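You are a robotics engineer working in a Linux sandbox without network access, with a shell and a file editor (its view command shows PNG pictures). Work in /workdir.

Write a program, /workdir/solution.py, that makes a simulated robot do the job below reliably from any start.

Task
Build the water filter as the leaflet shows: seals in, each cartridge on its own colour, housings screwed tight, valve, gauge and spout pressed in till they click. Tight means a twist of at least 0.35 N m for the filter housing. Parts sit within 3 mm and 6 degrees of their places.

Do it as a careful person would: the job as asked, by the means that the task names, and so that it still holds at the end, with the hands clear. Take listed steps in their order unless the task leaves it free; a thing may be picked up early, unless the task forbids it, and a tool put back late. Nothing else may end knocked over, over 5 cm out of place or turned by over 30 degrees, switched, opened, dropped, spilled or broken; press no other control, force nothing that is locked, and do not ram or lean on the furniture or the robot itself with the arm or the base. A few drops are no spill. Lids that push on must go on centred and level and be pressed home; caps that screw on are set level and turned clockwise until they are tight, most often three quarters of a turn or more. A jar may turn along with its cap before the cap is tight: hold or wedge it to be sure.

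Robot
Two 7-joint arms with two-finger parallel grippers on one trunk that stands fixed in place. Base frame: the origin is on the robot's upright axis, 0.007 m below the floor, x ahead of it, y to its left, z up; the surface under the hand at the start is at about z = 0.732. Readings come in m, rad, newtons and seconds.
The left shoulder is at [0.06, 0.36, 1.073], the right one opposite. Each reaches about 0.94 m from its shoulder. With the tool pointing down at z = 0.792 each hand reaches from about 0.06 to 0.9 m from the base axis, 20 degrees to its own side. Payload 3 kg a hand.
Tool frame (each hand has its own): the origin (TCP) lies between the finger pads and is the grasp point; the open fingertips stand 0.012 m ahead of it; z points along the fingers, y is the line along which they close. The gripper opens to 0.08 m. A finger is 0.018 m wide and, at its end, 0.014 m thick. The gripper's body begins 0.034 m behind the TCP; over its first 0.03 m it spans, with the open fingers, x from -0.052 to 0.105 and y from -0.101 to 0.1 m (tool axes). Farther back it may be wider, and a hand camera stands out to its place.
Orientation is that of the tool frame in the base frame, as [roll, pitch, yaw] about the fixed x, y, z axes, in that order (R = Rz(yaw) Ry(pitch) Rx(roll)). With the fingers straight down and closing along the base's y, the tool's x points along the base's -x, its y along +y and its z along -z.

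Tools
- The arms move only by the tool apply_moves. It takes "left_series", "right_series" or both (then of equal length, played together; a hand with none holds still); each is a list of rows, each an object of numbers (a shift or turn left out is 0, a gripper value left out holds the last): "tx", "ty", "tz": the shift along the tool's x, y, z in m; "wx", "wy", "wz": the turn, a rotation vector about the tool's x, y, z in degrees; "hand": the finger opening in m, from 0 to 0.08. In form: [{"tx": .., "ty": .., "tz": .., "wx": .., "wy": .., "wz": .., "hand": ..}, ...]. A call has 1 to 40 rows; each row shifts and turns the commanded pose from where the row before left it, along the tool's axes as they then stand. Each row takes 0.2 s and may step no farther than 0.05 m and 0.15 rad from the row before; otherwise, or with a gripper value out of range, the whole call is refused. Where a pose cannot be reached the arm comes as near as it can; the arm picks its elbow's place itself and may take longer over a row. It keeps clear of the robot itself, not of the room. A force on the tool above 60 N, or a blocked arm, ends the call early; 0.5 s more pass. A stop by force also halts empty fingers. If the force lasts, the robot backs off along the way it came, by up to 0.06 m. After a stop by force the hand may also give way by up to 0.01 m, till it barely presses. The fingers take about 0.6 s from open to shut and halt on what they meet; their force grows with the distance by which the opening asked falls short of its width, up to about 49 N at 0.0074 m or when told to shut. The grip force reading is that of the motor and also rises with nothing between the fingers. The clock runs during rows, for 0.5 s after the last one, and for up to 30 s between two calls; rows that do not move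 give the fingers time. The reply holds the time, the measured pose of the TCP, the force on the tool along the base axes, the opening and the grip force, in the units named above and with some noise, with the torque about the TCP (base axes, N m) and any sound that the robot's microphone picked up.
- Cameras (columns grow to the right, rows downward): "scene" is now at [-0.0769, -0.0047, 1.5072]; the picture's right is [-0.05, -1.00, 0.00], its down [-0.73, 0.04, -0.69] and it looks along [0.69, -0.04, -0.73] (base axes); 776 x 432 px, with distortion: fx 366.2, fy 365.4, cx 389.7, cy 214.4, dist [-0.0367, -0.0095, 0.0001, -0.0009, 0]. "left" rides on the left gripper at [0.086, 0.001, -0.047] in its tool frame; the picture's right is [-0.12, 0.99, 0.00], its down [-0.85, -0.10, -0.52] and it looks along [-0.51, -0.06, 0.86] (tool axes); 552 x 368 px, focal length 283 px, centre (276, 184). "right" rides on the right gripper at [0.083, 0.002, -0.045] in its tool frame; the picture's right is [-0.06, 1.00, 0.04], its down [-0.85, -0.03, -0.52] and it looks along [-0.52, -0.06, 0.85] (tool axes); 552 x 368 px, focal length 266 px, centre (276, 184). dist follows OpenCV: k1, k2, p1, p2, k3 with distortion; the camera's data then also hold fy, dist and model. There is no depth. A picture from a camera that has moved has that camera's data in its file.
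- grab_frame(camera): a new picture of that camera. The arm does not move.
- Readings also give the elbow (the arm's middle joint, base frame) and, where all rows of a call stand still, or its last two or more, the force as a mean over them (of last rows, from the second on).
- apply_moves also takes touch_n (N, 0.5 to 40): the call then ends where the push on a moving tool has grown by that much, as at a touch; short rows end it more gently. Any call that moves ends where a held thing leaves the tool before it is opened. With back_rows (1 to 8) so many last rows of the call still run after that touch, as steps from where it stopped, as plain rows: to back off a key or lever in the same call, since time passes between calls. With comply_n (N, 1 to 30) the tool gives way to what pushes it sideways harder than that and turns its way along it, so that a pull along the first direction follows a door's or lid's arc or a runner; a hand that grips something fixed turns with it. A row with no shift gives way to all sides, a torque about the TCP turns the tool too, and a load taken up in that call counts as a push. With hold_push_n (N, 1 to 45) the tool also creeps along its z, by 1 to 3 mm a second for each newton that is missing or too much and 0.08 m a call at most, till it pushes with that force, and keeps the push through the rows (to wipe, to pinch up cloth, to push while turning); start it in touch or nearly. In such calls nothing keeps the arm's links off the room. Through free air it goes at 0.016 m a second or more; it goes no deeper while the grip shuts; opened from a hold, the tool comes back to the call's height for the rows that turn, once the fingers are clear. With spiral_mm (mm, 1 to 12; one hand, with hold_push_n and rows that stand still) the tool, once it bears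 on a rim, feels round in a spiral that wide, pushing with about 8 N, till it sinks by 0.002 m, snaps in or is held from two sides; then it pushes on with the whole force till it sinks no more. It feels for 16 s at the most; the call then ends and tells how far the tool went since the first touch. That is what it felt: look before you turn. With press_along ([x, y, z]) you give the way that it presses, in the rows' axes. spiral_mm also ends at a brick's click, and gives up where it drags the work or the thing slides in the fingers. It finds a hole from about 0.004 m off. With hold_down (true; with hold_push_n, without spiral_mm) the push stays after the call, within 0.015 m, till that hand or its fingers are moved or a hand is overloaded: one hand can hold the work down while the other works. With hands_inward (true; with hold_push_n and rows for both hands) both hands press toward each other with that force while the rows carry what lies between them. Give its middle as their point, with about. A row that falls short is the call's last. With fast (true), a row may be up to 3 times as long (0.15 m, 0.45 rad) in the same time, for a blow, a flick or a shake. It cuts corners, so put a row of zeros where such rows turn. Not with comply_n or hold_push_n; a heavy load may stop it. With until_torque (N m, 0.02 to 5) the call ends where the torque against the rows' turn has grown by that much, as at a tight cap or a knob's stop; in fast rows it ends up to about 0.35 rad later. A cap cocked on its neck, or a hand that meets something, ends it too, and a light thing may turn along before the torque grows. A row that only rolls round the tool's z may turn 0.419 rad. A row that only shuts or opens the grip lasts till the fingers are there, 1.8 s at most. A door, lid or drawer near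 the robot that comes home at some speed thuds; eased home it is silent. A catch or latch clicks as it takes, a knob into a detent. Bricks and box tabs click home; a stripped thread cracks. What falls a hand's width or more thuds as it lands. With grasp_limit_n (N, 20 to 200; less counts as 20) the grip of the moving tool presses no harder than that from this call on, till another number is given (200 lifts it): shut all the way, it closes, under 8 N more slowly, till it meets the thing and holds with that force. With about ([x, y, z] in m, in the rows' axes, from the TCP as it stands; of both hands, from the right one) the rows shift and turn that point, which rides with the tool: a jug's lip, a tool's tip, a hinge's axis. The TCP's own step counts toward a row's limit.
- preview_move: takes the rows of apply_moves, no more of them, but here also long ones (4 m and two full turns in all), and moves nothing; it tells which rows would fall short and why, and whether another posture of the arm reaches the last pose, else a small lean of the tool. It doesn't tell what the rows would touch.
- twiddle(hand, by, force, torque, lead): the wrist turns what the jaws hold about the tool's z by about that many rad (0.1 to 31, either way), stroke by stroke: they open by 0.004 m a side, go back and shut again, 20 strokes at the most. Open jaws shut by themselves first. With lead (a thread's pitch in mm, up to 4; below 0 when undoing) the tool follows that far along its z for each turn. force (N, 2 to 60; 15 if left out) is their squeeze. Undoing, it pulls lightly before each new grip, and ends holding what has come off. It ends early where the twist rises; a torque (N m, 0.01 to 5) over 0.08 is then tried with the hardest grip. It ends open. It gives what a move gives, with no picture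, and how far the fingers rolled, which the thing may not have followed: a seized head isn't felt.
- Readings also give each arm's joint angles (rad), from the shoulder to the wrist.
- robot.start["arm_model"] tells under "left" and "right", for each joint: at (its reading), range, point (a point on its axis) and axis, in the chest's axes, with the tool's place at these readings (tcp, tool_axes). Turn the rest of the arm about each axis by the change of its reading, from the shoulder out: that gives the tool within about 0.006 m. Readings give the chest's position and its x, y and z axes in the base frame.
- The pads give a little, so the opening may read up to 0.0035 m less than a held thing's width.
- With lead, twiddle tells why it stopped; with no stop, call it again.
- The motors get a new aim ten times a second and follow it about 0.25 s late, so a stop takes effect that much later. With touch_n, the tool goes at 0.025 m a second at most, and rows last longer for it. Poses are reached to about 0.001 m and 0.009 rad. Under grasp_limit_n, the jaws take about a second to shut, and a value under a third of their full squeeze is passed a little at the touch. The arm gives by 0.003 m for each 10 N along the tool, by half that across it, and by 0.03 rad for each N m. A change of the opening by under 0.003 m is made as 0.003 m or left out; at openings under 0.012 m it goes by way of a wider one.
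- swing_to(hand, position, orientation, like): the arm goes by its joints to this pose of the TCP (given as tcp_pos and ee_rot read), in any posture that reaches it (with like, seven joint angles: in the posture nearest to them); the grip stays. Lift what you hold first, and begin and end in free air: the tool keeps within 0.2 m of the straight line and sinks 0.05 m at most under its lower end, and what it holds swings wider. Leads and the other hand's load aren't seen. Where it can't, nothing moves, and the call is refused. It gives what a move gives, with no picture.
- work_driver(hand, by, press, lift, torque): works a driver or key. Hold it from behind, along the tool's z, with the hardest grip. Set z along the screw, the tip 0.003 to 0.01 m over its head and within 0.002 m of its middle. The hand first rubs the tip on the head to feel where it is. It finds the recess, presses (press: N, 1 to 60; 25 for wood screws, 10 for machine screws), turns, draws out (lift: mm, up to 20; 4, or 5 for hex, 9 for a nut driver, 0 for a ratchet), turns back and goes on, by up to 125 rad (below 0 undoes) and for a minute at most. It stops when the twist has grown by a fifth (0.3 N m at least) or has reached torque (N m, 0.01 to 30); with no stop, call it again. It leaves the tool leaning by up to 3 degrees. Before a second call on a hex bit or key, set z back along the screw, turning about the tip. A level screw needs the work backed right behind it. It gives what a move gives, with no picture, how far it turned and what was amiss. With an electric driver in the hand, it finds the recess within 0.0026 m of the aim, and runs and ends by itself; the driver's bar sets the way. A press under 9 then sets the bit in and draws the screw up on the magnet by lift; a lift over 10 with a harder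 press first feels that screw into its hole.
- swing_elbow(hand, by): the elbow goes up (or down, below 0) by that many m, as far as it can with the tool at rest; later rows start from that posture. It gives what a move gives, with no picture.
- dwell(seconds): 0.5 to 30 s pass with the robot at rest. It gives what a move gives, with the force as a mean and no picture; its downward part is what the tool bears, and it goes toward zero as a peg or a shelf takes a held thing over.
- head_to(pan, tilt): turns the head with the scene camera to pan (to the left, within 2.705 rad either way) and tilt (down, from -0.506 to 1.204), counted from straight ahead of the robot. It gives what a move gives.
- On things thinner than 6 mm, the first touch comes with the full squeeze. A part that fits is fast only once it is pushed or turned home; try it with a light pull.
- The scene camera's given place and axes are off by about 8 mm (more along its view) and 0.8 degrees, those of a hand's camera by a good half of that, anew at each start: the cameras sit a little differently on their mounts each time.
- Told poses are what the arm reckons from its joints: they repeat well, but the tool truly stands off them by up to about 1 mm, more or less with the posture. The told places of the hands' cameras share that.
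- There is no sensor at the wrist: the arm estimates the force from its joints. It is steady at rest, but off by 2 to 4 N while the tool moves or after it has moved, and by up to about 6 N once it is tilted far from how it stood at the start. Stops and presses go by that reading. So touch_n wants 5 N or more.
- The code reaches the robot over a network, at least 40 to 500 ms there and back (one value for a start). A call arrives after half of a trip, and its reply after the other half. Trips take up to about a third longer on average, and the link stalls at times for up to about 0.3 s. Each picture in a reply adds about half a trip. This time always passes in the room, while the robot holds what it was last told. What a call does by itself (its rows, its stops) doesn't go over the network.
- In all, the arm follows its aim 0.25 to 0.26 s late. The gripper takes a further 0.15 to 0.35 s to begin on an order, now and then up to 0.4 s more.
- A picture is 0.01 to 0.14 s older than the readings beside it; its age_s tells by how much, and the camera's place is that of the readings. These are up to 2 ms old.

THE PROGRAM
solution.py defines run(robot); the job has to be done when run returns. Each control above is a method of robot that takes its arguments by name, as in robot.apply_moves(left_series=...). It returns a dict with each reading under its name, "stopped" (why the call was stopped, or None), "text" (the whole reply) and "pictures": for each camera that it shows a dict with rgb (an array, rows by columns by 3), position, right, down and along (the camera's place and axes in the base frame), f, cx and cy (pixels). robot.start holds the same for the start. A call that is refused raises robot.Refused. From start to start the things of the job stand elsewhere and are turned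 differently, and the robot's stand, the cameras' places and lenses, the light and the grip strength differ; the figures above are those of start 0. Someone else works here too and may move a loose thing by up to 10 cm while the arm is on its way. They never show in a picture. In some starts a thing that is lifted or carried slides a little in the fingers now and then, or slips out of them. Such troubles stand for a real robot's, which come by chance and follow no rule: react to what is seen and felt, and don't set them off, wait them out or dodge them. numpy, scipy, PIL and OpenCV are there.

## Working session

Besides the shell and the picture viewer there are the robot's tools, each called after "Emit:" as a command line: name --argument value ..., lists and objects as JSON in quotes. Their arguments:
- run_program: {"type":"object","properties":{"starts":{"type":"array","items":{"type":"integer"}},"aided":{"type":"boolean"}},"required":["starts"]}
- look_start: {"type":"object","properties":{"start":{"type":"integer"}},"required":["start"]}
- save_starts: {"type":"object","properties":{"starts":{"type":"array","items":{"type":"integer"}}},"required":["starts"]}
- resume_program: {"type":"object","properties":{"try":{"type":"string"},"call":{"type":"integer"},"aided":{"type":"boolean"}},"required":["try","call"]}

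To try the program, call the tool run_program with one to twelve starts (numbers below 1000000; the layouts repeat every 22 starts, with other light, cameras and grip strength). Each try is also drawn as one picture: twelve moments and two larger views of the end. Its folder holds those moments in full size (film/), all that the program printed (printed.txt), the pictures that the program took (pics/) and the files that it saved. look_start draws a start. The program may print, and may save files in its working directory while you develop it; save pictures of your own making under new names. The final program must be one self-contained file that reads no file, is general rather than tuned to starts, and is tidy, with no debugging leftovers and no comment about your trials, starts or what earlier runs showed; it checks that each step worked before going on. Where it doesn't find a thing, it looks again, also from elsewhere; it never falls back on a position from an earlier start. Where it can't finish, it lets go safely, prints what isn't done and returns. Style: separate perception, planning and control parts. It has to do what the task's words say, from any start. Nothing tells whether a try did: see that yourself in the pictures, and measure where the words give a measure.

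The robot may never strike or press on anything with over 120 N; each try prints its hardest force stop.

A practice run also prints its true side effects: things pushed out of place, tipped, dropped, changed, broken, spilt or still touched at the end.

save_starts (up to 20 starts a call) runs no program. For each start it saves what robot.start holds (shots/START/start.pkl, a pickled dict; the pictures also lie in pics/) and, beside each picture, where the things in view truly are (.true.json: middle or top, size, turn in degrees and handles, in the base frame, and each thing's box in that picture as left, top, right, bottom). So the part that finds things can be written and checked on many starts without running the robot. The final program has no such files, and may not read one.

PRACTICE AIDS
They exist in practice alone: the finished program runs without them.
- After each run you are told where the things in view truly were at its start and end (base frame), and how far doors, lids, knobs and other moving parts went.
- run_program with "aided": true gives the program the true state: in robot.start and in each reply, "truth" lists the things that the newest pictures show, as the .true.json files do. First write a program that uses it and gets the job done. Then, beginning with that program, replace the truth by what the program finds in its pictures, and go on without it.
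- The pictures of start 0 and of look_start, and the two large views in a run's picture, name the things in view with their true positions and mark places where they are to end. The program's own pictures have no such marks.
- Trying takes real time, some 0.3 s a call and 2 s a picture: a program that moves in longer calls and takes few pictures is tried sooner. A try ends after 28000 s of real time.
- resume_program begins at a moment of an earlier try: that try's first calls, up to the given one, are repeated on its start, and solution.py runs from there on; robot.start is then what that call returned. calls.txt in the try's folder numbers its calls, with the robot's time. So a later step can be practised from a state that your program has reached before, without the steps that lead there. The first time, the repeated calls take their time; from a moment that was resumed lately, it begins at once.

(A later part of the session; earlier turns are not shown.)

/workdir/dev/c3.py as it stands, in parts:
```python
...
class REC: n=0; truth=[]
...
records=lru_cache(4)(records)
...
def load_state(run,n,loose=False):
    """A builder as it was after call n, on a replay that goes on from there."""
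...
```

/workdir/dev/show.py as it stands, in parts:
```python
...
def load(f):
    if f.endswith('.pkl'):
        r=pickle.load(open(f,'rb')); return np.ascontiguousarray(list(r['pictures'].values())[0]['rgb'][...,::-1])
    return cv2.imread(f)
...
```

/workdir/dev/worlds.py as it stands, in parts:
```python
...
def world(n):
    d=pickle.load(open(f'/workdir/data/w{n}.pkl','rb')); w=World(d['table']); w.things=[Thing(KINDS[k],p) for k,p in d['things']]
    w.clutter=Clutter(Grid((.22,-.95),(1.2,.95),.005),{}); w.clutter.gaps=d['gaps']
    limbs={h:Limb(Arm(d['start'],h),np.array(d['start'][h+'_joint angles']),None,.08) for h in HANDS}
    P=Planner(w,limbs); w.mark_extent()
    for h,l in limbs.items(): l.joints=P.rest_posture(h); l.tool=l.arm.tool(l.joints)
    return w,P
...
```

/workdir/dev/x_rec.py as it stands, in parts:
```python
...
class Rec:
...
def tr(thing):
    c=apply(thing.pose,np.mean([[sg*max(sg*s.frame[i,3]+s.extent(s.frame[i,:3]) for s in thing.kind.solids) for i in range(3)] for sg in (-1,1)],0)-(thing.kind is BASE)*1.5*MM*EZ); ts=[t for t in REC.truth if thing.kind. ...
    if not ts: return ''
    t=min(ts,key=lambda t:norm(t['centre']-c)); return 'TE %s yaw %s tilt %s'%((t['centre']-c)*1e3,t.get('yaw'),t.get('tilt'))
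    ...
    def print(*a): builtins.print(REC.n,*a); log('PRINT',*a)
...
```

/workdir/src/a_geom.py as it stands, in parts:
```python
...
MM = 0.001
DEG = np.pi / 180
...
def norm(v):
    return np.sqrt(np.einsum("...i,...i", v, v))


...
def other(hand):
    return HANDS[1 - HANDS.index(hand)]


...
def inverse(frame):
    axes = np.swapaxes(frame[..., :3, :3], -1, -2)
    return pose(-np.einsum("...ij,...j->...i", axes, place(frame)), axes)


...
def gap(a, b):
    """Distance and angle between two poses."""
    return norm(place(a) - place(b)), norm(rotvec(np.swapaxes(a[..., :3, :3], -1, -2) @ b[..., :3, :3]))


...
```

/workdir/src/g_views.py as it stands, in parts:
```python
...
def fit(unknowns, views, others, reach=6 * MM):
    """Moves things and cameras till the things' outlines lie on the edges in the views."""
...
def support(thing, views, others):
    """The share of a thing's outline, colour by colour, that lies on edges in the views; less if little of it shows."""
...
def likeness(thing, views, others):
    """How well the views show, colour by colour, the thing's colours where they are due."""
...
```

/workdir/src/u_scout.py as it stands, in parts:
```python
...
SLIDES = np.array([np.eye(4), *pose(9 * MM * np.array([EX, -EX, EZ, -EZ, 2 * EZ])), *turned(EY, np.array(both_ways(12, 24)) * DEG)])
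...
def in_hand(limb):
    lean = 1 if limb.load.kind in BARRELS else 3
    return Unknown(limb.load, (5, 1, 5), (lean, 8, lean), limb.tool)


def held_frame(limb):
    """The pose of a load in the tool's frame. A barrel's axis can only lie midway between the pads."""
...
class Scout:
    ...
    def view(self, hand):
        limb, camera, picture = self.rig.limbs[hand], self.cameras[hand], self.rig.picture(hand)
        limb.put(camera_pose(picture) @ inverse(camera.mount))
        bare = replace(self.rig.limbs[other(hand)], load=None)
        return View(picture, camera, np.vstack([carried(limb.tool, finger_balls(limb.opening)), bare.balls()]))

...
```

View /workdir/dev/a.png

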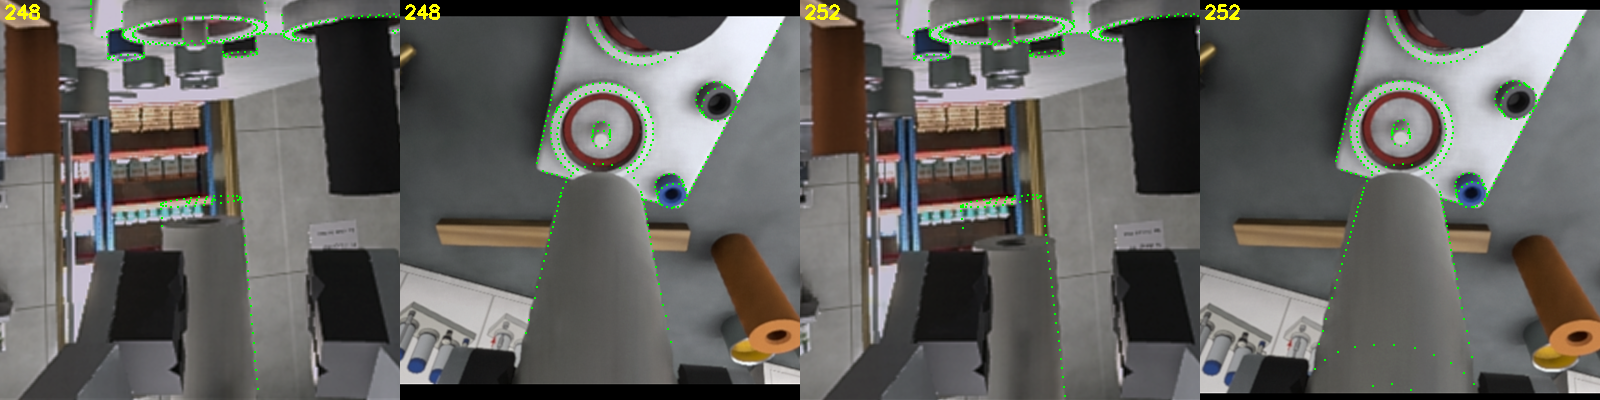

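```bash
cd /workdir; cat src/g_views.py
```

```text
# ======================================================================================
# Perception
# ======================================================================================

OPPONENT = np.array([[0.2, 0.2, 0.2], [0.9, -0.9, 0], [-0.45, -0.45, 0.9]], np.float32)


def ramp(values, low, high):
    return np.clip((values - low) / (high - low), 0, 1)


def sample(image, pixels):
    """An image's values at pixel positions; zero outside it."""
    pixels = pixels.astype(np.float32)
    return cv2.remap(image, pixels[..., 0], pixels[..., 1], cv2.INTER_LINEAR)


def backdrop(light, plain):
    """The table's brightness across a picture, followed smoothly from its usual value over the plain pixels."""
    values, level = light[::6, ::6], 0.0
    for tolerance, blur in ((0.4, 40), (0.25, 20), (0.15, 10)):
        weight = (plain[::6, ::6] * np.exp(-((values - level) / tolerance) ** 2)).astype(np.float32)
        level = level + ndimage.gaussian_filter(weight * (values - level), blur) / (ndimage.gaussian_filter(weight, blur) + 0.04)
    return cv2.resize(level, light.shape[::-1])


def camera_pose(picture):
    return pose_from_axes(picture["position"], [picture["right"], picture["down"], picture["along"]])


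@dataclass(eq=False)
class Camera:
    """A hand's camera: its told pose on the tool, its true pose in the told one, and the table's colour as it sees it."""
    mount: np.ndarray
    pose: np.ndarray = field(default_factory=lambda: np.eye(4))
    grey: np.ndarray = None


class View:
    """A picture with its camera's geometry and the parts of it that the robot covers."""

    def __init__(self, picture, camera, balls):
        self.picture, self.camera, self.balls = picture, camera, balls
        self.rgb, self.told = picture["rgb"], camera_pose(picture)
        self.focal, self.centre = picture["f"], np.array([picture["cx"], picture["cy"]]) - 0.5
        self.lens = np.array([[self.focal, 0, self.centre[0]], [0, self.focal, self.centre[1]], [0, 0, 1]])

    @property
    def pose(self):
        return self.told @ self.camera.pose

    def project(self, points):
        """Pixel positions and depths."""
        local = apply(inverse(self.pose), points)
        depth = np.maximum(local[..., 2], 1e-4)
        return self.focal * local[..., :2] / depth[..., None] + self.centre, depth

    @cached_property
    def cover(self):
        """The depth at which the robot blocks each pixel."""
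        cover = np.full(self.rgb.shape[:2], 9.0, np.float32)
        pixels, depths = self.project(self.balls[:, :3])
        for index in np.argsort(-depths):
            if depths[index] > max(1.3 * self.balls[index, 3], 0.03):
                slant = np.hypot(1, norm(pixels[index] - self.centre) / self.focal)
                radius = self.focal * (self.balls[index, 3] + 3 * MM) / depths[index] * min(slant, 1.4)
                cv2.circle(cover, tuple(int(value) for value in pixels[index]), int(radius), float(depths[index]), -1)
        cover[:3], cover[-3:], cover[:, :3], cover[:, -3:] = 0, 0, 0, 0
        return cover

    def shows(self, points):
        """Tells for each point whether it lies in the picture, with nothing of the robot before it."""
        pixels, depth = self.project(points)
        column, line = np.moveaxis(np.clip(pixels.round(), 0, np.array(self.cover.shape[::-1]) - 1).astype(int), -1, 0)
        return self.cover[line, column] > depth

    @cached_property
    def balanced(self):
        """The picture scaled so that the table is about 1 in each channel."""
        return cv2.GaussianBlur((self.rgb / self.camera.grey).astype(np.float32), (0, 0), 0.7)

    @cached_property
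    def tone(self):
        return self.balanced @ OPPONENT.T

    @cached_property
    def colours(self):
        """For each colour, how much each pixel looks like it."""
        red, green, blue = np.moveaxis(np.log(self.balanced + 0.08), -1, 0)
        warm, cool, light = red - green, blue - green, np.log(self.balanced.mean(-1) + 0.02)
        chroma = np.hypot(warm, cool)
        reddish = ramp(np.minimum(warm, warm + cool), 0.2, 0.55)
        rough = cv2.morphologyEx(light, cv2.MORPH_GRADIENT, np.ones((3, 3)))
        light = light - backdrop(light, (chroma < 0.08) & (rough < 0.12))
        white = ramp(chroma, 0.3, 0.15) * ramp(light, 0.03, 0.55)
        shaded = ramp(chroma, 0.25, 0.15) * ramp(light, -0.45, -0.2) * ramp(cv2.blur(warm, (3, 3)), 0.025, 0.075)
        return {"table": ramp(chroma, 0.16, 0.08) * ramp(np.abs(light + 0.1), 0.5, 0.35) * ramp(rough, 0.25, 0.15),
                "white": np.maximum(white, 0.45 * shaded),
                "paper": cv2.morphologyEx(white, cv2.MORPH_CLOSE, np.ones((15, 15))),
                "black": ramp(chroma, 0.4, 0.2) * ramp(light, -0.08, -0.7),
                "blue": ramp(cool - warm, 0.25, 0.7),
                "clear": ramp(cool - warm, 0.03, 0.13),
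                "red": reddish,
                "orange": ramp(warm - cool, 0.6, 1.0) * ramp(warm, 0.28, 0.4) * (1 - reddish),
                "wood": ramp(np.minimum(warm, -cool), 0.05, 0.16) * ramp(warm - cool, 1.1, 0.8),
                "brass": ramp(-cool, 0.1, 0.35) * ramp(warm, 0, 0.1),
                "metal": ramp(chroma, 0.3, 0.15) * ramp(rough, 0.15, 0.5)}

    def flattened(self, image, grid, height):
        """An image of this view laid onto a level grid."""
        local = inverse(self.pose)[:3] @ np.array([[0, grid.step, grid.low[0]], [grid.step, 0, grid.low[1]], [0, 0, height], [0, 0, 1]])
        flat = cv2.warpPerspective(image, self.lens @ local, grid.shape[::-1], flags=cv2.INTER_LINEAR | cv2.WARP_INVERSE_MAP)
        lines, columns = np.ogrid[:grid.shape[0], :grid.shape[1]]
        flat[local[2, 0] * columns + local[2, 1] * lines + local[2, 2] < 0.02] = 0
        return flat

    def rays(self, columns, lines):
        """The rays through pixels, each as long as it takes to reach a depth of one."""
        local = np.stack([columns - self.centre[0], lines - self.centre[1], np.full(lines.shape, self.focal)], -1)
        return local.reshape(-1, 3) @ self.pose[:3, :3].T / self.focal

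    def scene(self, things, stride=4):
        """For each pixel the depth of the known thing that it shows, and the number of that thing's colour."""
        lines, columns = np.mgrid[:self.rgb.shape[0]:stride, :self.rgb.shape[1]:stride] + (stride - 1) / 2
        depth, colours = (values.reshape(lines.shape).repeat(stride, 0).repeat(stride, 1)[:self.rgb.shape[0], :self.rgb.shape[1]]
                          for values in cast(things, place(self.pose), self.rays(columns, lines)))
        return np.minimum(depth, self.cover).astype(np.float32), colours.astype(np.uint8)

    def pixels_of(self, thing, others):
        """Evenly spread pixels at which the thing should show: their lines and columns, and the colours due there."""
        corners = self.project(apply(thing.pose, thing.kind.corners))[0]
        low, high = np.clip([corners.min(0), corners.max(0)], 0, self.cover.shape[::-1]).astype(int)
        stride = max(1, int(np.sqrt(np.prod(high - low) / 900)))
        lines, columns = np.mgrid[low[1]:high[1]:stride, low[0]:high[0]:stride].reshape(2, -1)
        eye, rays = place(self.pose), self.rays(columns, lines)
        depth, colours = cast([thing], eye, rays, thing)
        shown = np.nonzero(depth < self.cover[lines, columns])[0]
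        shown = shown[depth[shown] <= cast(others, eye, rays[shown], thing)[0]]
        return lines[shown], columns[shown], colours[shown], stride ** 2


@dataclass
class Outline:
    """Points on a thing's visible edges, with their tangents, the colours on both sides and the edges' own colours."""
    points: np.ndarray
    tangents: np.ndarray
    sides: np.ndarray
    colours: np.ndarray

    def __getitem__(self, chosen):
        return Outline(self.points[chosen], self.tangents[chosen], self.sides[chosen], self.colours[chosen])

    @property
    def changes(self):
        """How the tone should change across each edge."""
        return (TONES[self.sides[:, 0]] - TONES[self.sides[:, 1]]) @ OPPONENT.T


def outline(thing, eye, step, others=()):
    pieces = [solid.contour(apply(inverse(thing.pose), eye), step) for solid in thing.kind.solids]
    points, tangents = map(np.vstack, zip(*pieces))
    points, tangents = apply(thing.pose, points), tangents @ thing.pose[:3, :3].T
    colours = np.repeat([COLOURS.index(solid.colour) for solid in thing.kind.solids], [len(piece[0]) for piece in pieces])
    rays = points - eye
    across = 0.35 * MM * unit(np.cross(tangents, rays))
    depth, sides = cast({thing, *others}, eye, np.vstack([rays + across, rays - across]), thing)
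    visible = depth.reshape(2, -1).max(0) > 1 - 1.2 * MM / norm(rays)
    return Outline(points, tangents, sides.reshape(2, -1).T, colours)[visible]


@dataclass
class Match:
    """An outline's points with the edges that a view shows near them."""
    view: View
    thing: Thing
    points: np.ndarray
    edges: np.ndarray
    normals: np.ndarray
    lengths: np.ndarray
    strengths: np.ndarray
    colours: np.ndarray

    def errors(self):
        """By how many pixels each point misses its edge, and how that changes when the point moves."""
        pixels, depth = self.view.project(apply(self.thing.pose, self.points))
        outward = ((pixels - self.view.centre) * self.normals).sum(1)
        slopes = np.column_stack([self.view.focal * self.normals, -outward]) / depth[:, None]
        return ((pixels - self.edges) * self.normals).sum(1), slopes @ self.view.pose[:3, :3].T


def match(thing, view, reach, others):
    """Looks across a thing's outline, as far as the reach, for the edges that suit it best; None if it does not show."""
    eye = place(view.pose)
    scale = view.focal / norm(thing.middle - eye)
    if not view.shows(apply(thing.pose, thing.kind.balls[:, :3])).any():
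        return None
    step = max(3.5 / scale, thing.kind.reach / 30)
    line = outline(thing, eye, step, others)
    line = line[view.shows(line.points)]
    if len(line.points) < 6:
        return None
    pixels, _ = view.project(line.points)
    along = view.project(line.points + step * line.tangents)[0] - pixels
    lengths, along = norm(along), unit(along)
    normals = along[:, ::-1] * (1, -1)
    window = np.clip(reach * scale, 1.5, 30)
    offsets = np.arange(-np.ceil(2 * window) - 2, np.ceil(2 * window) + 3) / 2
    strip = pixels[:, None] + offsets[:, None] * normals[:, None]
    profile = sum(sample(view.tone, strip + side * along[:, None]) for side in (-1, 0, 1)) / 3
    change = profile[:, 2:] - profile[:, :-2]
    size = norm(change)
    suits = np.einsum("nsc,nc->ns", unit(change), unit(line.changes))
    suits = np.where(norm(line.changes)[:, None] > 0.1, 0.15 + 0.85 * ramp(suits, 0.0, 0.8), 0.8)
    strength = (np.tanh(size / (profile[:, 1:-1, 0] + 0.25) / 0.09) * suits)[:, 1:-1]
    peaks = (size[:, 1:-1] >= size[:, 2:]) & (size[:, 1:-1] >= size[:, :-2])
    best = (peaks * strength * np.exp(-(offsets[2:-2] / window) ** 2)).argmax(1)
    rows = np.arange(len(best))
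    before, at, after = (size[rows, best + shift] for shift in range(3))
    offset = offsets[best + 2] + 0.5 * np.clip(0.5 * (before - after) / np.minimum(before - 2 * at + after, -1e-9), -1, 1)
    return Match(view, thing, apply(inverse(thing.pose), line.points), pixels + offset[:, None] * normals, normals, lengths,
                 (peaks * strength)[rows, best], line.colours)


class Unknown:
    """A thing or a camera whose pose is in doubt: by so much along and about the given axes."""

    def __init__(self, owner, shifts, turns, frame=None):
        self.owner, self.first, self.change = owner, owner.pose, np.zeros(6)
        self.doubt = np.concatenate([np.broadcast_to(shifts, 3) * MM, np.broadcast_to(turns, 3) * DEG])
        self.frame = frame if frame is not None else np.eye(4) if isinstance(owner, Camera) else pose(owner.middle)

    def slopes(self, found, slopes):
        """How a match's errors change with this pose."""
        if self.owner is found.thing:
            frame, sign = self.frame @ pose(self.change[:3]), 1
        else:
            frame, sign = found.view.told, -(self.owner is found.view.camera)
        levers = apply(found.thing.pose, found.points) - place(frame)
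        return sign * np.hstack([slopes @ frame[:3, :3], np.cross(levers, slopes) @ frame[:3, :3]])

    def move(self, step):
        self.change += step
        self.owner.pose = self.frame @ pose(self.change[:3], rotation(self.change[3:])) @ inverse(self.frame) @ self.first


def on_table(thing, shift=8.0, turn=10.0, height=0.7, tilt=0.1):
    return Unknown(thing, (shift, shift, height), (tilt, tilt, turn))


def fit(unknowns, views, others, reach=6 * MM):
    """Moves things and cameras till the things' outlines lie on the edges in the views."""
    things = [unknown.owner for unknown in unknowns if isinstance(unknown.owner, Thing)]
    stiffness = np.concatenate([unknown.doubt for unknown in unknowns]) ** -2
    for window in np.geomspace(reach, 1.0 * MM, 3 + int(2 * np.log(reach / MM))):
        matches = list(filter(None, (match(thing, view, window, [*things, *others]) for thing in things for view in views)))
        if not matches:
            return
        errors, slopes, weights, widths = [], [], [], []
        for found in matches:
            error, slope = found.errors()
            errors.append(error)
            slopes.append(np.hstack([unknown.slopes(found, slope) for unknown in unknowns]))
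            weights.append(found.strengths * found.lengths / (4 + found.lengths.sum() / 120))
            widths.append(np.full(len(error), 0.4 + 0.3 * window * found.view.focal / norm(found.thing.middle - place(found.view.pose))))
        errors, slopes, weights, widths = map(np.concatenate, (errors, slopes, weights, widths))
        change, step = np.concatenate([unknown.change for unknown in unknowns]), np.zeros(len(stiffness))
        for softness in (3, 2, 1.5, 1, 1, 1):
            weighted = slopes.T * (weights / (1 + ((errors + slopes @ step) / (softness * widths)) ** 2) ** 2)
            step = -np.linalg.solve(weighted @ slopes + np.diag(stiffness), weighted @ errors + stiffness * change)
        for unknown, part in zip(unknowns, step.reshape(-1, 6)):
            unknown.move(part)


def slide(thing, views, others, step, counts):
    """Shifts a thing by up to so many steps along each axis, to where its outline best parts the colours; tells how well."""
    shifts = step * (np.indices(2 * np.array(counts) + 1).reshape(3, -1, 1).T[0] - counts)[:, None]
    met, shown = np.zeros((2, len(shifts)))
    for view in views:
        if view.shows(thing.middle):
            eye = place(view.pose)
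            line = outline(thing, eye, thing.kind.reach / 8, others)
            line = line[line.sides[:, 0] != line.sides[:, 1]]
            if len(line.points):
                across = max(0.8 * step, norm(thing.middle - eye) / view.focal) * unit(np.cross(line.tangents, line.points - eye))
                one, two = (sample(view.tone, view.project(line.points + side * across + shifts)[0]) for side in (1, -1))
                change = np.einsum("snc,nc->sn", one - two, unit(line.changes)) / (one[..., 0] + two[..., 0] + 0.5)
                seen = view.shows(line.points + shifts)
                met, shown = met + (np.tanh(change / 0.07) * seen).sum(1), shown + seen.sum(1)
    scores = met / (shown + 60)
    thing.pose = shifted(thing.pose, shifts[scores.argmax(), 0])
    return max(scores.max(), 0)


def fit_resting(thing, views, others, reach=6 * MM, **doubt):
    """Fits a thing that rests at a known height; that may give a little in the fit, for the cameras' own errors."""
    height = thing.middle[2]
    fit([on_table(thing, **{"tilt": thing.kind.wobble, **doubt})], views, others, reach)
    thing.pose = raised(thing.pose, height - thing.middle[2])


def support(thing, views, others):
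    """The share of a thing's outline, colour by colour, that lies on edges in the views; less if little of it shows."""
    shown, met, extent = np.zeros(len(COLOURS)), np.zeros(len(COLOURS)), 0.0
    for found in filter(None, (match(thing, view, 1.5 * MM, others) for view in views)):
        scale = found.view.focal / norm(thing.middle - place(found.view.pose))
        close = np.exp(-0.5 * (found.errors()[0] / (0.6 + 0.2 * thing.kind.grain * scale)) ** 2)
        np.add.at(shown, found.colours, found.lengths)
        np.add.at(met, found.colours, found.lengths * found.strengths * close)
        extent += found.lengths.sum() / scale
    weights = np.sqrt(shown)
    return (weights * met / (shown + 3)).sum() / (weights.sum() + 1e-9) * np.tanh(extent / (3 * thing.kind.reach))


def likeness(thing, views, others):
    """How well the views show, colour by colour, the thing's colours where they are due."""
    shown, met = np.zeros((2, len(COLOURS)))
    for view in views:
        lines, columns, colours, area = view.pixels_of(thing, others)
        for colour in set(colours):
            values = view.colours[COLOURS[colour]][lines, columns][colours == colour]
            shown[colour] += area * len(values)
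            met[colour] += area * ramp(values, 0, 0.5).sum()
    weights = shown ** 0.3
    return np.exp((weights * np.log((met + 2) / (shown + 4) + 0.05)).sum() / (weights.sum() + 1e-9)) - 0.05


def credit(thing, views, others):
    """How far the views bear out that the thing is there: about 0.1 where it isn't and 0.6 where it is."""
    return support(thing, views, others) * likeness(thing, views, others)


def dial_turn(gauge, views):
    """By how much a gauge's needle and scale are turned from where its pose has them; None if they do not show clearly."""
    angles, scores = wrap(circle(360)), np.zeros(360)
    shifts = Grid(mm(-1.5, -1.5), mm(1.6, 1.6), 0.3 * MM).points(0).reshape(-1, 1, 1, 3)
    marks = apply(gauge.pose, apply(turned(EZ, angles), DIAL_MARKS) + shifts)
    for view in views:
        if view.shows(marks[0, ::30]).all() and angle_between(place(view.pose) - gauge.middle, gauge.pose[:3, 2]) < 55 * DEG:
            green = sample(view.balanced[..., 1], view.project(marks)[0].reshape(len(shifts), -1, 2))
            green = green.reshape(marks.shape[:-1]).mean(-1).min(0)
            scores += 1 - green / np.median(green)
    best = scores.argmax()
    rival = scores[np.abs(wrap(angles - angles[best])) > 15 * DEG].max()
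    return angles[best] if scores[best] > 1.15 * rival + 0.01 else None


def table_colour(views, height):
    points = Grid((0.42, -0.4), (0.85, 0.35), 0.01).points(height).reshape(-1, 3)
    return np.median(np.vstack([view.rgb[tuple(view.project(points[view.shows(points)])[0].astype(int).T[::-1])] for view in views]), 0)
```

```bash
cd /workdir/dev; cat > /tmp/t5.py <<'E'
exec(open('/workdir/dev/c3.py').read())
run=A[0]
for n in map(int,A[1:]):
    R=records(run); watched=R[n-1][0]=='grab_frame'; b=load_state(run,n-1-watched); hand=R[n][1]['camera']; limb=b.rig.limbs[hand]; world=b.world
    views=[b.scout.view(c) for c in [other(hand)]*watched+[hand]]; load=limb.load; REC.truth=R[n][2]['truth']+R[n-1][2].get('truth',[])
    for frame in limb.tool @ SLIDES @ held_frame(limb):
        load.pose=frame; fit([in_hand(limb)], views, world.things, 5 * MM)
        print(n,np.array([support(load,[v],world.things) for v in views]),np.array([likeness(load,[v],world.things) for v in views]),'%.2f'%likeness(load,views,world.things),np.array(gap(limb.grasp.frame, inverse(load.pose) @ limb.tool))/(MM,DEG),tr(load))
E
OMP_NUM_THREADS=1 python /tmp/t5.py 037_start5 248 252; grep -h "load slid" /workdir/runs/03[2-7]*/log.txt | awk '{print}' | python -c "
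import sys,re,numpy as np
n=0
for l in sys.stdin:
    m=re.findall(r'\[([^\]]*)\]',l); a=np.array(m[0].split(),float); r=np.array(m[1].split(),float); n+=1
    if np.linalg.norm(a)>4 or np.linalg.norm(r)>7: print(a,r,m[4],m[6] if len(m)>6 else '')
print(n)"
```

```text
248 [0.19 0.25] [0.03 0.14] 0.13 [0.76 0.69] TE [ 0.5   1.03 -0.45] yaw -99.0 tilt 0
248 [0.19 0.22] [0.07 0.15] 0.14 [2.69 1.14] TE [0.81 1.23 1.7 ] yaw -99.0 tilt 0
248 [0.12 0.24] [0.05 0.14] 0.13 [4.16 1.97] TE [ 0.3   0.96 -4.17] yaw -99.0 tilt 0
248 [0.28 0.21] [0.08 0.16] 0.15 [9.67 1.02] TE [0.23 0.77 8.97] yaw -99.0 tilt 0
248 [0.11 0.24] [0.05 0.15] 0.14 [4.13 1.75] TE [ 0.48  1.06 -4.32] yaw -99.0 tilt 0
248 [0.11 0.18] [0.08 0.16] 0.15 [16.44  3.64] TE [-1.24 -0.49 15.67] yaw -99.0 tilt 0
248 [0.08 0.07] [0.05 0.11] 0.11 [12.   27.14] TE [-3.53 -1.56  0.45] yaw -99.0 tilt 0
248 [0.11 0.25] [0.04 0.14] 0.13 [2.21 0.52] TE [ 0.58  1.09 -2.56] yaw -99.0 tilt 0
248 [0.12 0.15] [0.25 0.2 ] 0.21 [ 9.99 12.49] TE [3.93 3.77 7.49] yaw -99.0 tilt 0
248 [0.07 0.17] [0.41 0.27] 0.29 [14.43 21.56] TE [10.47  7.33 10.97] yaw -99.0 tilt 0
252 [0.15 0.22] [0.03 0.14] 0.13 [5.26 1.22] TE [-0.53  0.23  4.34] yaw -99.0 tilt 1
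252 [0.13 0.23] [0.06 0.16] 0.15 [1.75 0.25] TE [ 0.37  0.98 11.27] yaw -99.0 tilt 1
252 [0.1  0.26] [0.05 0.14] 0.13 [12.52  2.42] TE [-0.22  0.57 -2.75] yaw -99.0 tilt 1
252 [0.28 0.18] [0.08 0.16] 0.15 [9.9  1.86] TE [-0.96 -0.09 19.47] yaw -99.0 tilt 1
252 [0.18 0.25] [0.04 0.14] 0.13 [9.85 0.66] TE [-0.15  0.58 -0.22] yaw -99.0 tilt 1
252 [0.18 0.2 ] [0.1  0.17] 0.17 [13.5  4.2] TE [ 0.98  1.61 22.1 ] yaw -99.0 tilt 1
252 [0.   0.02] [0.01 0.05] 0.05 [ 3.25 20.29] TE [-14.85  -6.05   3.39] yaw -99.0 tilt 1
252 [0.15 0.22] [0.05 0.16] 0.15 [1.64 0.44] TE [-0.12  0.6  11.23] yaw -99.0 tilt 1
252 [0.09 0.13] [0.25 0.24] 0.24 [10.72 16.22] TE [ 5.28  3.35 16.02] yaw -99.0 tilt 1
252 [0.06 0.18] [0.37 0.3 ] 0.31 [13.25 25.48] TE [13.66  6.83 17.62] yaw -99.0 tilt 1
[-4.36  0.99  0.44] [ 1.05  0.81 -0.55] 0.64 0.58 0.68 0.72 -0.97  1.47 -0.22
[-0.07  0.73  1.83] [ 8.58 -0.42 -2.21] 0.44 0.5  0.69 0.75 -0.37  0.55 -0.03
[-2.01 -0.59  3.57] [-0.    2.98  0.08] 0.49 0.81 0.77 0.78 -1.53  1.03  0.54
[-4.69  0.09 -1.9 ] [-0.38 -0.24 -0.55] 0.45 0.49 0.73 0.64  0.47 -1.16  0.13
[0.4  2.34 1.3 ] [ 5.88 -3.84 -6.36] 0.29 0.56 0.45 0.2  -2.75 -1.42 -1.26
[-3.66 -1.86  3.31] [ 0.97 -1.08 -0.22] 0.34 0.56 0.74 0.75 -0.29  6.41  3.97
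[-3.57 -0.33  3.62] [ 3.5  -2.65 -1.14] 0.36 0.69 0.74 0.69 -0.94  0.66  1.65
[-5.07 -1.6   2.51] [ 2.36 -1.58  1.91] 0.56 0.33 0.77 0.09  0.4  -4.04  2.79
[-4.27 -0.06  1.6 ] [-0.52 36.19 -0.88] 0.   0.59 0.77 0.11  15.36 -26.9   -5.7 
[-4.05  0.17  1.24] [-0.44 36.13 -0.44] 0.   0.58 0.76 0.11  17.57 -28.05  -6.14
[4.98 0.04 3.07] [-0.04 -0.65  0.07] 0.47 0.5  0.68 0.   -0.8   1.6   1.52
[-0.79  0.51  1.64] [ 7.01  0.4  -3.31] 0.57 0.72 0.82 0.81 -0.06  0.29  0.19
[-3.89 -0.98  3.68] [-1.58 12.36 -0.25] 0.62 0.76 0.7  0.66 3.06 0.61 0.51
[-0.59 -0.57 10.17] [-0.32 -0.98 -0.  ] 0.29 0.21 0.62 0.71 0.19 0.75 9.5 
[-1.800e-01 -1.000e-02  1.019e+01] [-0.98 -3.06 -0.06] 0.3  0.19 0.66 0.71 -2.04 -0.92 19.72
[ 2.92 -0.55  5.23] [-1.31 -5.58 -0.29] 0.23 0.2  0.66 0.69 -1.76 -2.23 25.01
[-1.22  1.27 -5.35] [-0.32 -1.36 -1.39] 0.36 0.34 0.64 0.67 -0.85  0.34 -3.47
[-0.22  0.24  1.47] [ 7.38 -3.65 -4.27] 0.44 0.57 0.76 0.56  0.69 -0.85  1.06
264
```

```bash
cd /workdir; cat src/h_search.py; cat dev/b1.sh
```

```text
PROBES = 32
UNLIKELY, DOUBTFUL, LIKELY, CERTAIN = 0.05, 0.14, 0.28, 0.5


def score_of(pair):
    return pair[0]


class Grid:
    """Square cells over a part of the table."""

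    def __init__(self, low, high, step):
        self.low, self.step = np.array(low[:2]), step
        self.shape = tuple(int(count) + 1 for count in (np.array(high[:2]) - self.low) / step)

    def cells(self, points):
        cells = np.clip(np.round((points[..., :2] - self.low) / self.step), 0, np.array(self.shape) - 1).astype(int)
        return cells[..., 0], cells[..., 1]

    def points(self, height):
        x, y = np.indices(self.shape) * self.step + self.low[:, None, None]
        return np.stack([x, y, np.full(self.shape, height)], -1)


def leaflet_probes():
    """Points on both sides of the foot and of the two flanks of a leaflet's board."""
    along, up = np.linspace(-0.19, 0.19, 16)[:, None] * EX, np.linspace(0.023, 0.207, 9)[:, None] * EZ
    return [("paper", 2.0, apply(BOARD, along + 0.023 * EZ), apply(BOARD, along) - 0.018 * EY)] + [
        ("paper", 1.0, apply(BOARD, up + side * 0.195 * EX), apply(BOARD, up + side * 0.225 * EX)) for side in (-1, 1)]


@cache
def probes(kind, rest):
    """For each colour of a resting thing: its weight, points within it and points just beside it."""
    if kind is LEAFLET:
        return leaflet_probes()
    frame, half = kind.rests[rest], kind.reach + 3 * kind.grain
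    cells = Grid((-half, -half), (half, half), kind.grain / 3).points(0)
    tops, feet = (np.array([side - side * solid.first_hit(apply(inverse(frame), cells + side * EZ), -side * frame[2, :3])
                            for solid in kind.solids]) for side in (1, -1))
    uppermost = np.where(np.isfinite(tops.max(0)), tops.argmax(0), -1)
    groups = []
    for colour in sorted({solid.colour for solid in kind.solids}):
        patch = np.isin(uppermost, [index for index, solid in enumerate(kind.solids) if solid.colour == colour])
        depth = ndimage.distance_transform_edt(patch)
        if depth.max() < 2:
            continue
        distance, nearest = ndimage.distance_transform_edt(~patch, return_indices=True)
        sets = []
        for zone in (depth >= min(depth.max(), 2), (distance >= 3) & (distance <= 5)):
            chosen = np.random.default_rng(0).permutation(np.argwhere(zone))[:PROBES].T
            owners = tuple(nearest[:, chosen[0], chosen[1]])
            top, foot = (heights[(uppermost[owners], *owners)] for heights in (tops, feet))
            shares = np.resize((0.95, 0.5, 0.95, 0.25), len(top))
            sets.append(cells[tuple(chosen)] + (foot + shares * (top - foot))[:, None] * EZ)
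        groups.append((colour, patch.sum() ** 0.25, *sets))
    return groups


class Search:
    """Looks over a part of the table for resting things, by the colours that all views agree on."""

    def __init__(self, views, world, low, high):
        self.views, self.world, self.low, self.high = views, world, low, high
        self.scenes = [view.scene(world.things) for view in views]

    def layers(self, grid, colour, height, alone=False):
        """For each view, how much it shows a colour at each cell of a level grid and whether it shows the cell at all.

        Nothing shows before a known thing that may look the same.
        """
        points = grid.points(height).astype(np.float32)
        distinct = ~np.isin(COLOURS, ("paper", colour, "white" if colour in ("table", "paper", "metal") else ""))
        distinct[COLOURS.index("table")] = True
        for view, (depths, behind) in zip(self.views, self.scenes):
            flat = view.flattened(np.dstack([view.colours[colour], depths * distinct[behind]]), grid, height)
            ahead = points @ view.pose[:3, 2].astype(np.float32) - np.float32(place(view.pose) @ view.pose[:3, 2])
            yield flat[..., 0], flat[..., 1] > np.maximum(ahead - 0.006, 8 if alone else 0.01)

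    def agreement(self, grid, colour, height):
        values, seen = map(np.array, zip(*self.layers(grid, colour, height)))
        count = seen.sum(0, dtype=np.float32)
        if colour == "table":
            value = (values * seen).max(0) * ramp(count, -0.5, min(len(self.views), 2))
        else:
            value = np.exp((np.log(values + 0.08) * seen).sum(0) / np.maximum(count, 1)) - 0.08
        trust = count / (count + 0.7)
        return np.dstack([value * trust, trust])

    def candidates(self, kind, rests):
        """The likeliest poses of a kind, among the given ways in which it may rest."""
        grid, found = Grid(self.low, self.high, kind.grain), []
        rim, (lines, columns) = int(1.5 * kind.reach / grid.step) + 5, grid.shape

        @cache
        def layer(colour, level):
            return np.pad(self.agreement(grid, colour, self.world.table + 2 * grid.step * level), ((rim,), (rim,), (0,)))

        def mean(colour, points, yaw, unseen):
            total = np.zeros(grid.shape + (2,), np.float32)
            for line, column, level in np.round(points @ about(EZ, yaw).T / grid.step / (1, 1, 2) + (rim, rim, 0)).astype(int):
                total += layer(colour, level)[line:line + lines, column:column + columns]
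            return (total[..., 0] + unseen * 0.15 * len(points)) / (total[..., 1] + 0.15 * len(points))

        on_top = ramp(mean("table", 1.4 * kind.reach * heading(circle(PROBES)), 0, 0), *((0, 0.25) if kind is LEAFLET else (0.2, 0.65)))
        for index in rests:
            rest = kind.rests[index]
            yaws = circle(1 if kind.round and abs(rest[2, 2]) > 0.99 else min(int(3 * kind.reach / grid.step), 72))
            groups = probes(kind, index)
            scores = np.array([sum(weight * np.log(np.maximum(mean(colour, inner, yaw, 0) - mean(colour, outer, yaw, 0.3), 0) + 0.1)
                                   for colour, weight, inner, outer in groups) for yaw in yaws], np.float32)
            scores = (np.exp(scores / sum(group[1] for group in groups)) - 0.1) * on_top
            apart = int(0.6 * kind.reach / grid.step) | 1
            tops = ndimage.maximum_filter(scores, (len(yaws) // 4 | 1, apart, apart), mode=("wrap", "nearest", "nearest"))
            peaks = np.argwhere((scores == tops) & (scores > 0.06))
            for rank, peak in enumerate(sorted(map(tuple, peaks), key=lambda peak: -scores[peak])[:20]):
                frame = flat_pose(*(grid.low + grid.step * np.array(peak[1:])), self.world.table, yaws[peak[0]]) @ rest
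                found.append((scores[peak] / (3 + rank + 2 * index), scores[peak], Thing(kind, frame)))
        return [guess[1:] for guess in sorted(found, key=score_of, reverse=True)]

    def sift(self, guesses):
        """Of the first guesses those that stand clear of the known things, each slid into place, the best first."""
        known = self.world.things
        free = itertools.islice((guess for guess in guesses if not any(map(guess[1].overlaps, known))), 20)
        found = [(score if thing.kind is LEAFLET else score ** 0.5 * slide(thing, self.views, known, thing.kind.reach / 20, (8, 8, 0)),
                  thing) for score, thing in free]
        return sorted(found, key=score_of, reverse=True)

    def best(self, guesses, **doubt):
        """Fits the first guesses, and gives the best with its credit."""
        known, best = self.world.things, (0.0, 0.0, None)
        for score, thing in guesses[:5]:
            reach = min(0.2 * thing.kind.reach, 0.025)
            for share in (1, 0.5):
                fit_resting(thing, self.views, known, share * reach, shift=1.5 * reach / MM, **doubt)
            if not any(map(thing.overlaps, known)):
                trust = credit(thing, self.views, known)
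                best = max(best, (trust * np.sqrt(score), trust, thing), key=score_of)
            if best[1] > CERTAIN:
                break
        return best[1:]

    def find(self, kind):
        """The best supported resting thing of a kind that is not known yet, with its credit."""
        result = self.best(self.sift(self.candidates(kind, range(min(kind.usual, len(kind.rests))))))
        if result[0] < LIKELY and len(kind.rests) > kind.usual:
            trust, thing = self.best(self.sift(self.candidates(kind, range(kind.usual, len(kind.rests)))))
            result = max(result, (0.6 * trust, thing), key=score_of)
        return result

    def patches(self, kind, count):
        """The points in space round which the views agree best on a kind's most telling colour."""
        grid, balls = Grid(self.low, self.high, 3 * MM), kind.mark.balls()
        size = (balls[:, :3].std(0).max() + balls[:, 3].mean() / 2) / grid.step
        volume = np.dstack([self.agreement(grid, kind.mark.colour, self.world.table + level * grid.step)[..., 0] for level in range(34)])
        volume = ndimage.gaussian_filter(volume ** 2, size, mode="constant") - ndimage.gaussian_filter(volume ** 2, 2 * size)
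        peaks = np.argwhere((volume == ndimage.maximum_filter(volume, 9)) & (volume > 0.1 * volume.max()))
        return [(*grid.low, self.world.table) + grid.step * peak for peak in peaks[np.argsort(-volume[tuple(peaks.T)])[:count]]]

    def settle(self, things):
        """Fits guesses that may lie any way, and gives the best with its credit."""
        known, found = self.world.things, [(0.0, None)]
        for thing in things:
            for share in (0.2, 0.1):
                fit([Unknown(thing, 5, 20)], self.views, known, share * thing.kind.reach)
            if thing.kind.lowest(thing.pose) > self.world.table - 3 * MM and not any(map(thing.overlaps, known)):
                found.append((credit(thing, self.views, known), thing))
        return max(found, key=score_of)

    def tumbled(self, kind):
        """The best supported thing of a kind in any pose, lying on or leaning against something, with its credit."""
        turns, guesses = pose(axes=Rotation.random(200 if kind.round else 600, random_state=0).as_matrix()), []
        if len(kind.solids) == 1:
            turns = turns[turns[:, 2, 2] > 0]
        for point, turn in itertools.product(self.patches(kind, 2), turns):
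            thing = Thing(kind, pose(point) @ turn @ pose(-kind.mark.balls()[:, :3].mean(0)))
            if -8 * MM < kind.lowest(thing.pose) - self.world.table < COLLAR_TOP + 8 * MM:
                guesses.append((slide(thing, self.views, self.world.things, kind.reach / 14, (2, 2, 2)), thing))
        trust, best = self.settle(thing for _, thing in sorted(guesses, key=score_of, reverse=True)[:20])
        shakes = pose(kind.middle, rotation(np.random.default_rng(0).normal(0, (0.15, 0.15, 0.6), (12, 3)))) @ pose(-kind.middle)
        return max((trust, best), self.settle(Thing(kind, best.pose @ shake) for shake in shakes if best), key=score_of)

    def in_seat(self, seat):
        """The part that best fits the views in a seat, at any depth and turned any way, with its credit."""
        known, kind, found = self.world.things, seat.kind, []
        heights = spread((seat.loose - seat.home) / 2, 5 * MM) + (seat.loose + seat.home) / 2
        for height, spin in itertools.product(heights, circle(1 if kind.round else 12)):
            part = Thing(kind, seat.frame(self.world.base, height) @ turned(EZ, spin))
            fit([on_table(part, 1.5, 20, 6, 8)], self.views, known)
            found.append((credit(part, self.views, known) * (kind is SEAL or seat.holds(self.world.base, part)), part))
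        return max(found, key=score_of)

    def clutter(self):
        """Where something stands that has no model."""
        grid = Grid(self.low, self.high, 5 * MM)
        shares = []
        for colour in ("table", "paper"):
            values, seen = map(np.array, zip(*self.layers(grid, colour, self.world.table + 0.03, alone=True)))
            shares.append(((values * seen).sum(0) + 0.2 * (colour == "table")) / (seen.sum(0) + 0.2))
        taken, points = shares[0] < 0.55, grid.points(self.world.table + 0.015)
        for thing in self.world.things:
            taken &= thing.kind.distance(apply(inverse(thing.pose), points)) > 0.014
        taken = ndimage.binary_opening(ndimage.binary_closing(taken, iterations=2), iterations=3)
        wide = ndimage.binary_opening(taken, iterations=13)
        tall = ndimage.binary_opening(taken & (shares[1] > 0.3), iterations=7)
        return Clutter(grid, {0.04: taken & ~wide, 0.14: tall})


class Clutter:
    """Upright blocks of given heights over cells of a grid."""

    def __init__(self, grid, blocks):
        self.grid = grid
        self.gaps = {height: ndimage.distance_transform_edt(~cells) * grid.step - 8 * MM
                     for height, cells in blocks.items() if cells.any()}

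    def distance(self, points, height):
        cells = self.grid.cells(points)
        return np.min([np.maximum(gaps[cells], height - top) for top, gaps in self.gaps.items()], axis=0, initial=np.inf)
export OMP_NUM_THREADS=1; cd /workdir
python dev/b1.py 0 1 2 3 4 5 6 7 8 9 033_start23 033_start25 033_start22 > /tmp/o1.txt 2>&1 &
python dev/b1.py 10 11 12 13 14 15 16 17 18 19 20 21 032_start24 033_start26 > /tmp/o2.txt 2>&1; wait; cat /tmp/o1.txt /tmp/o2.txt
```

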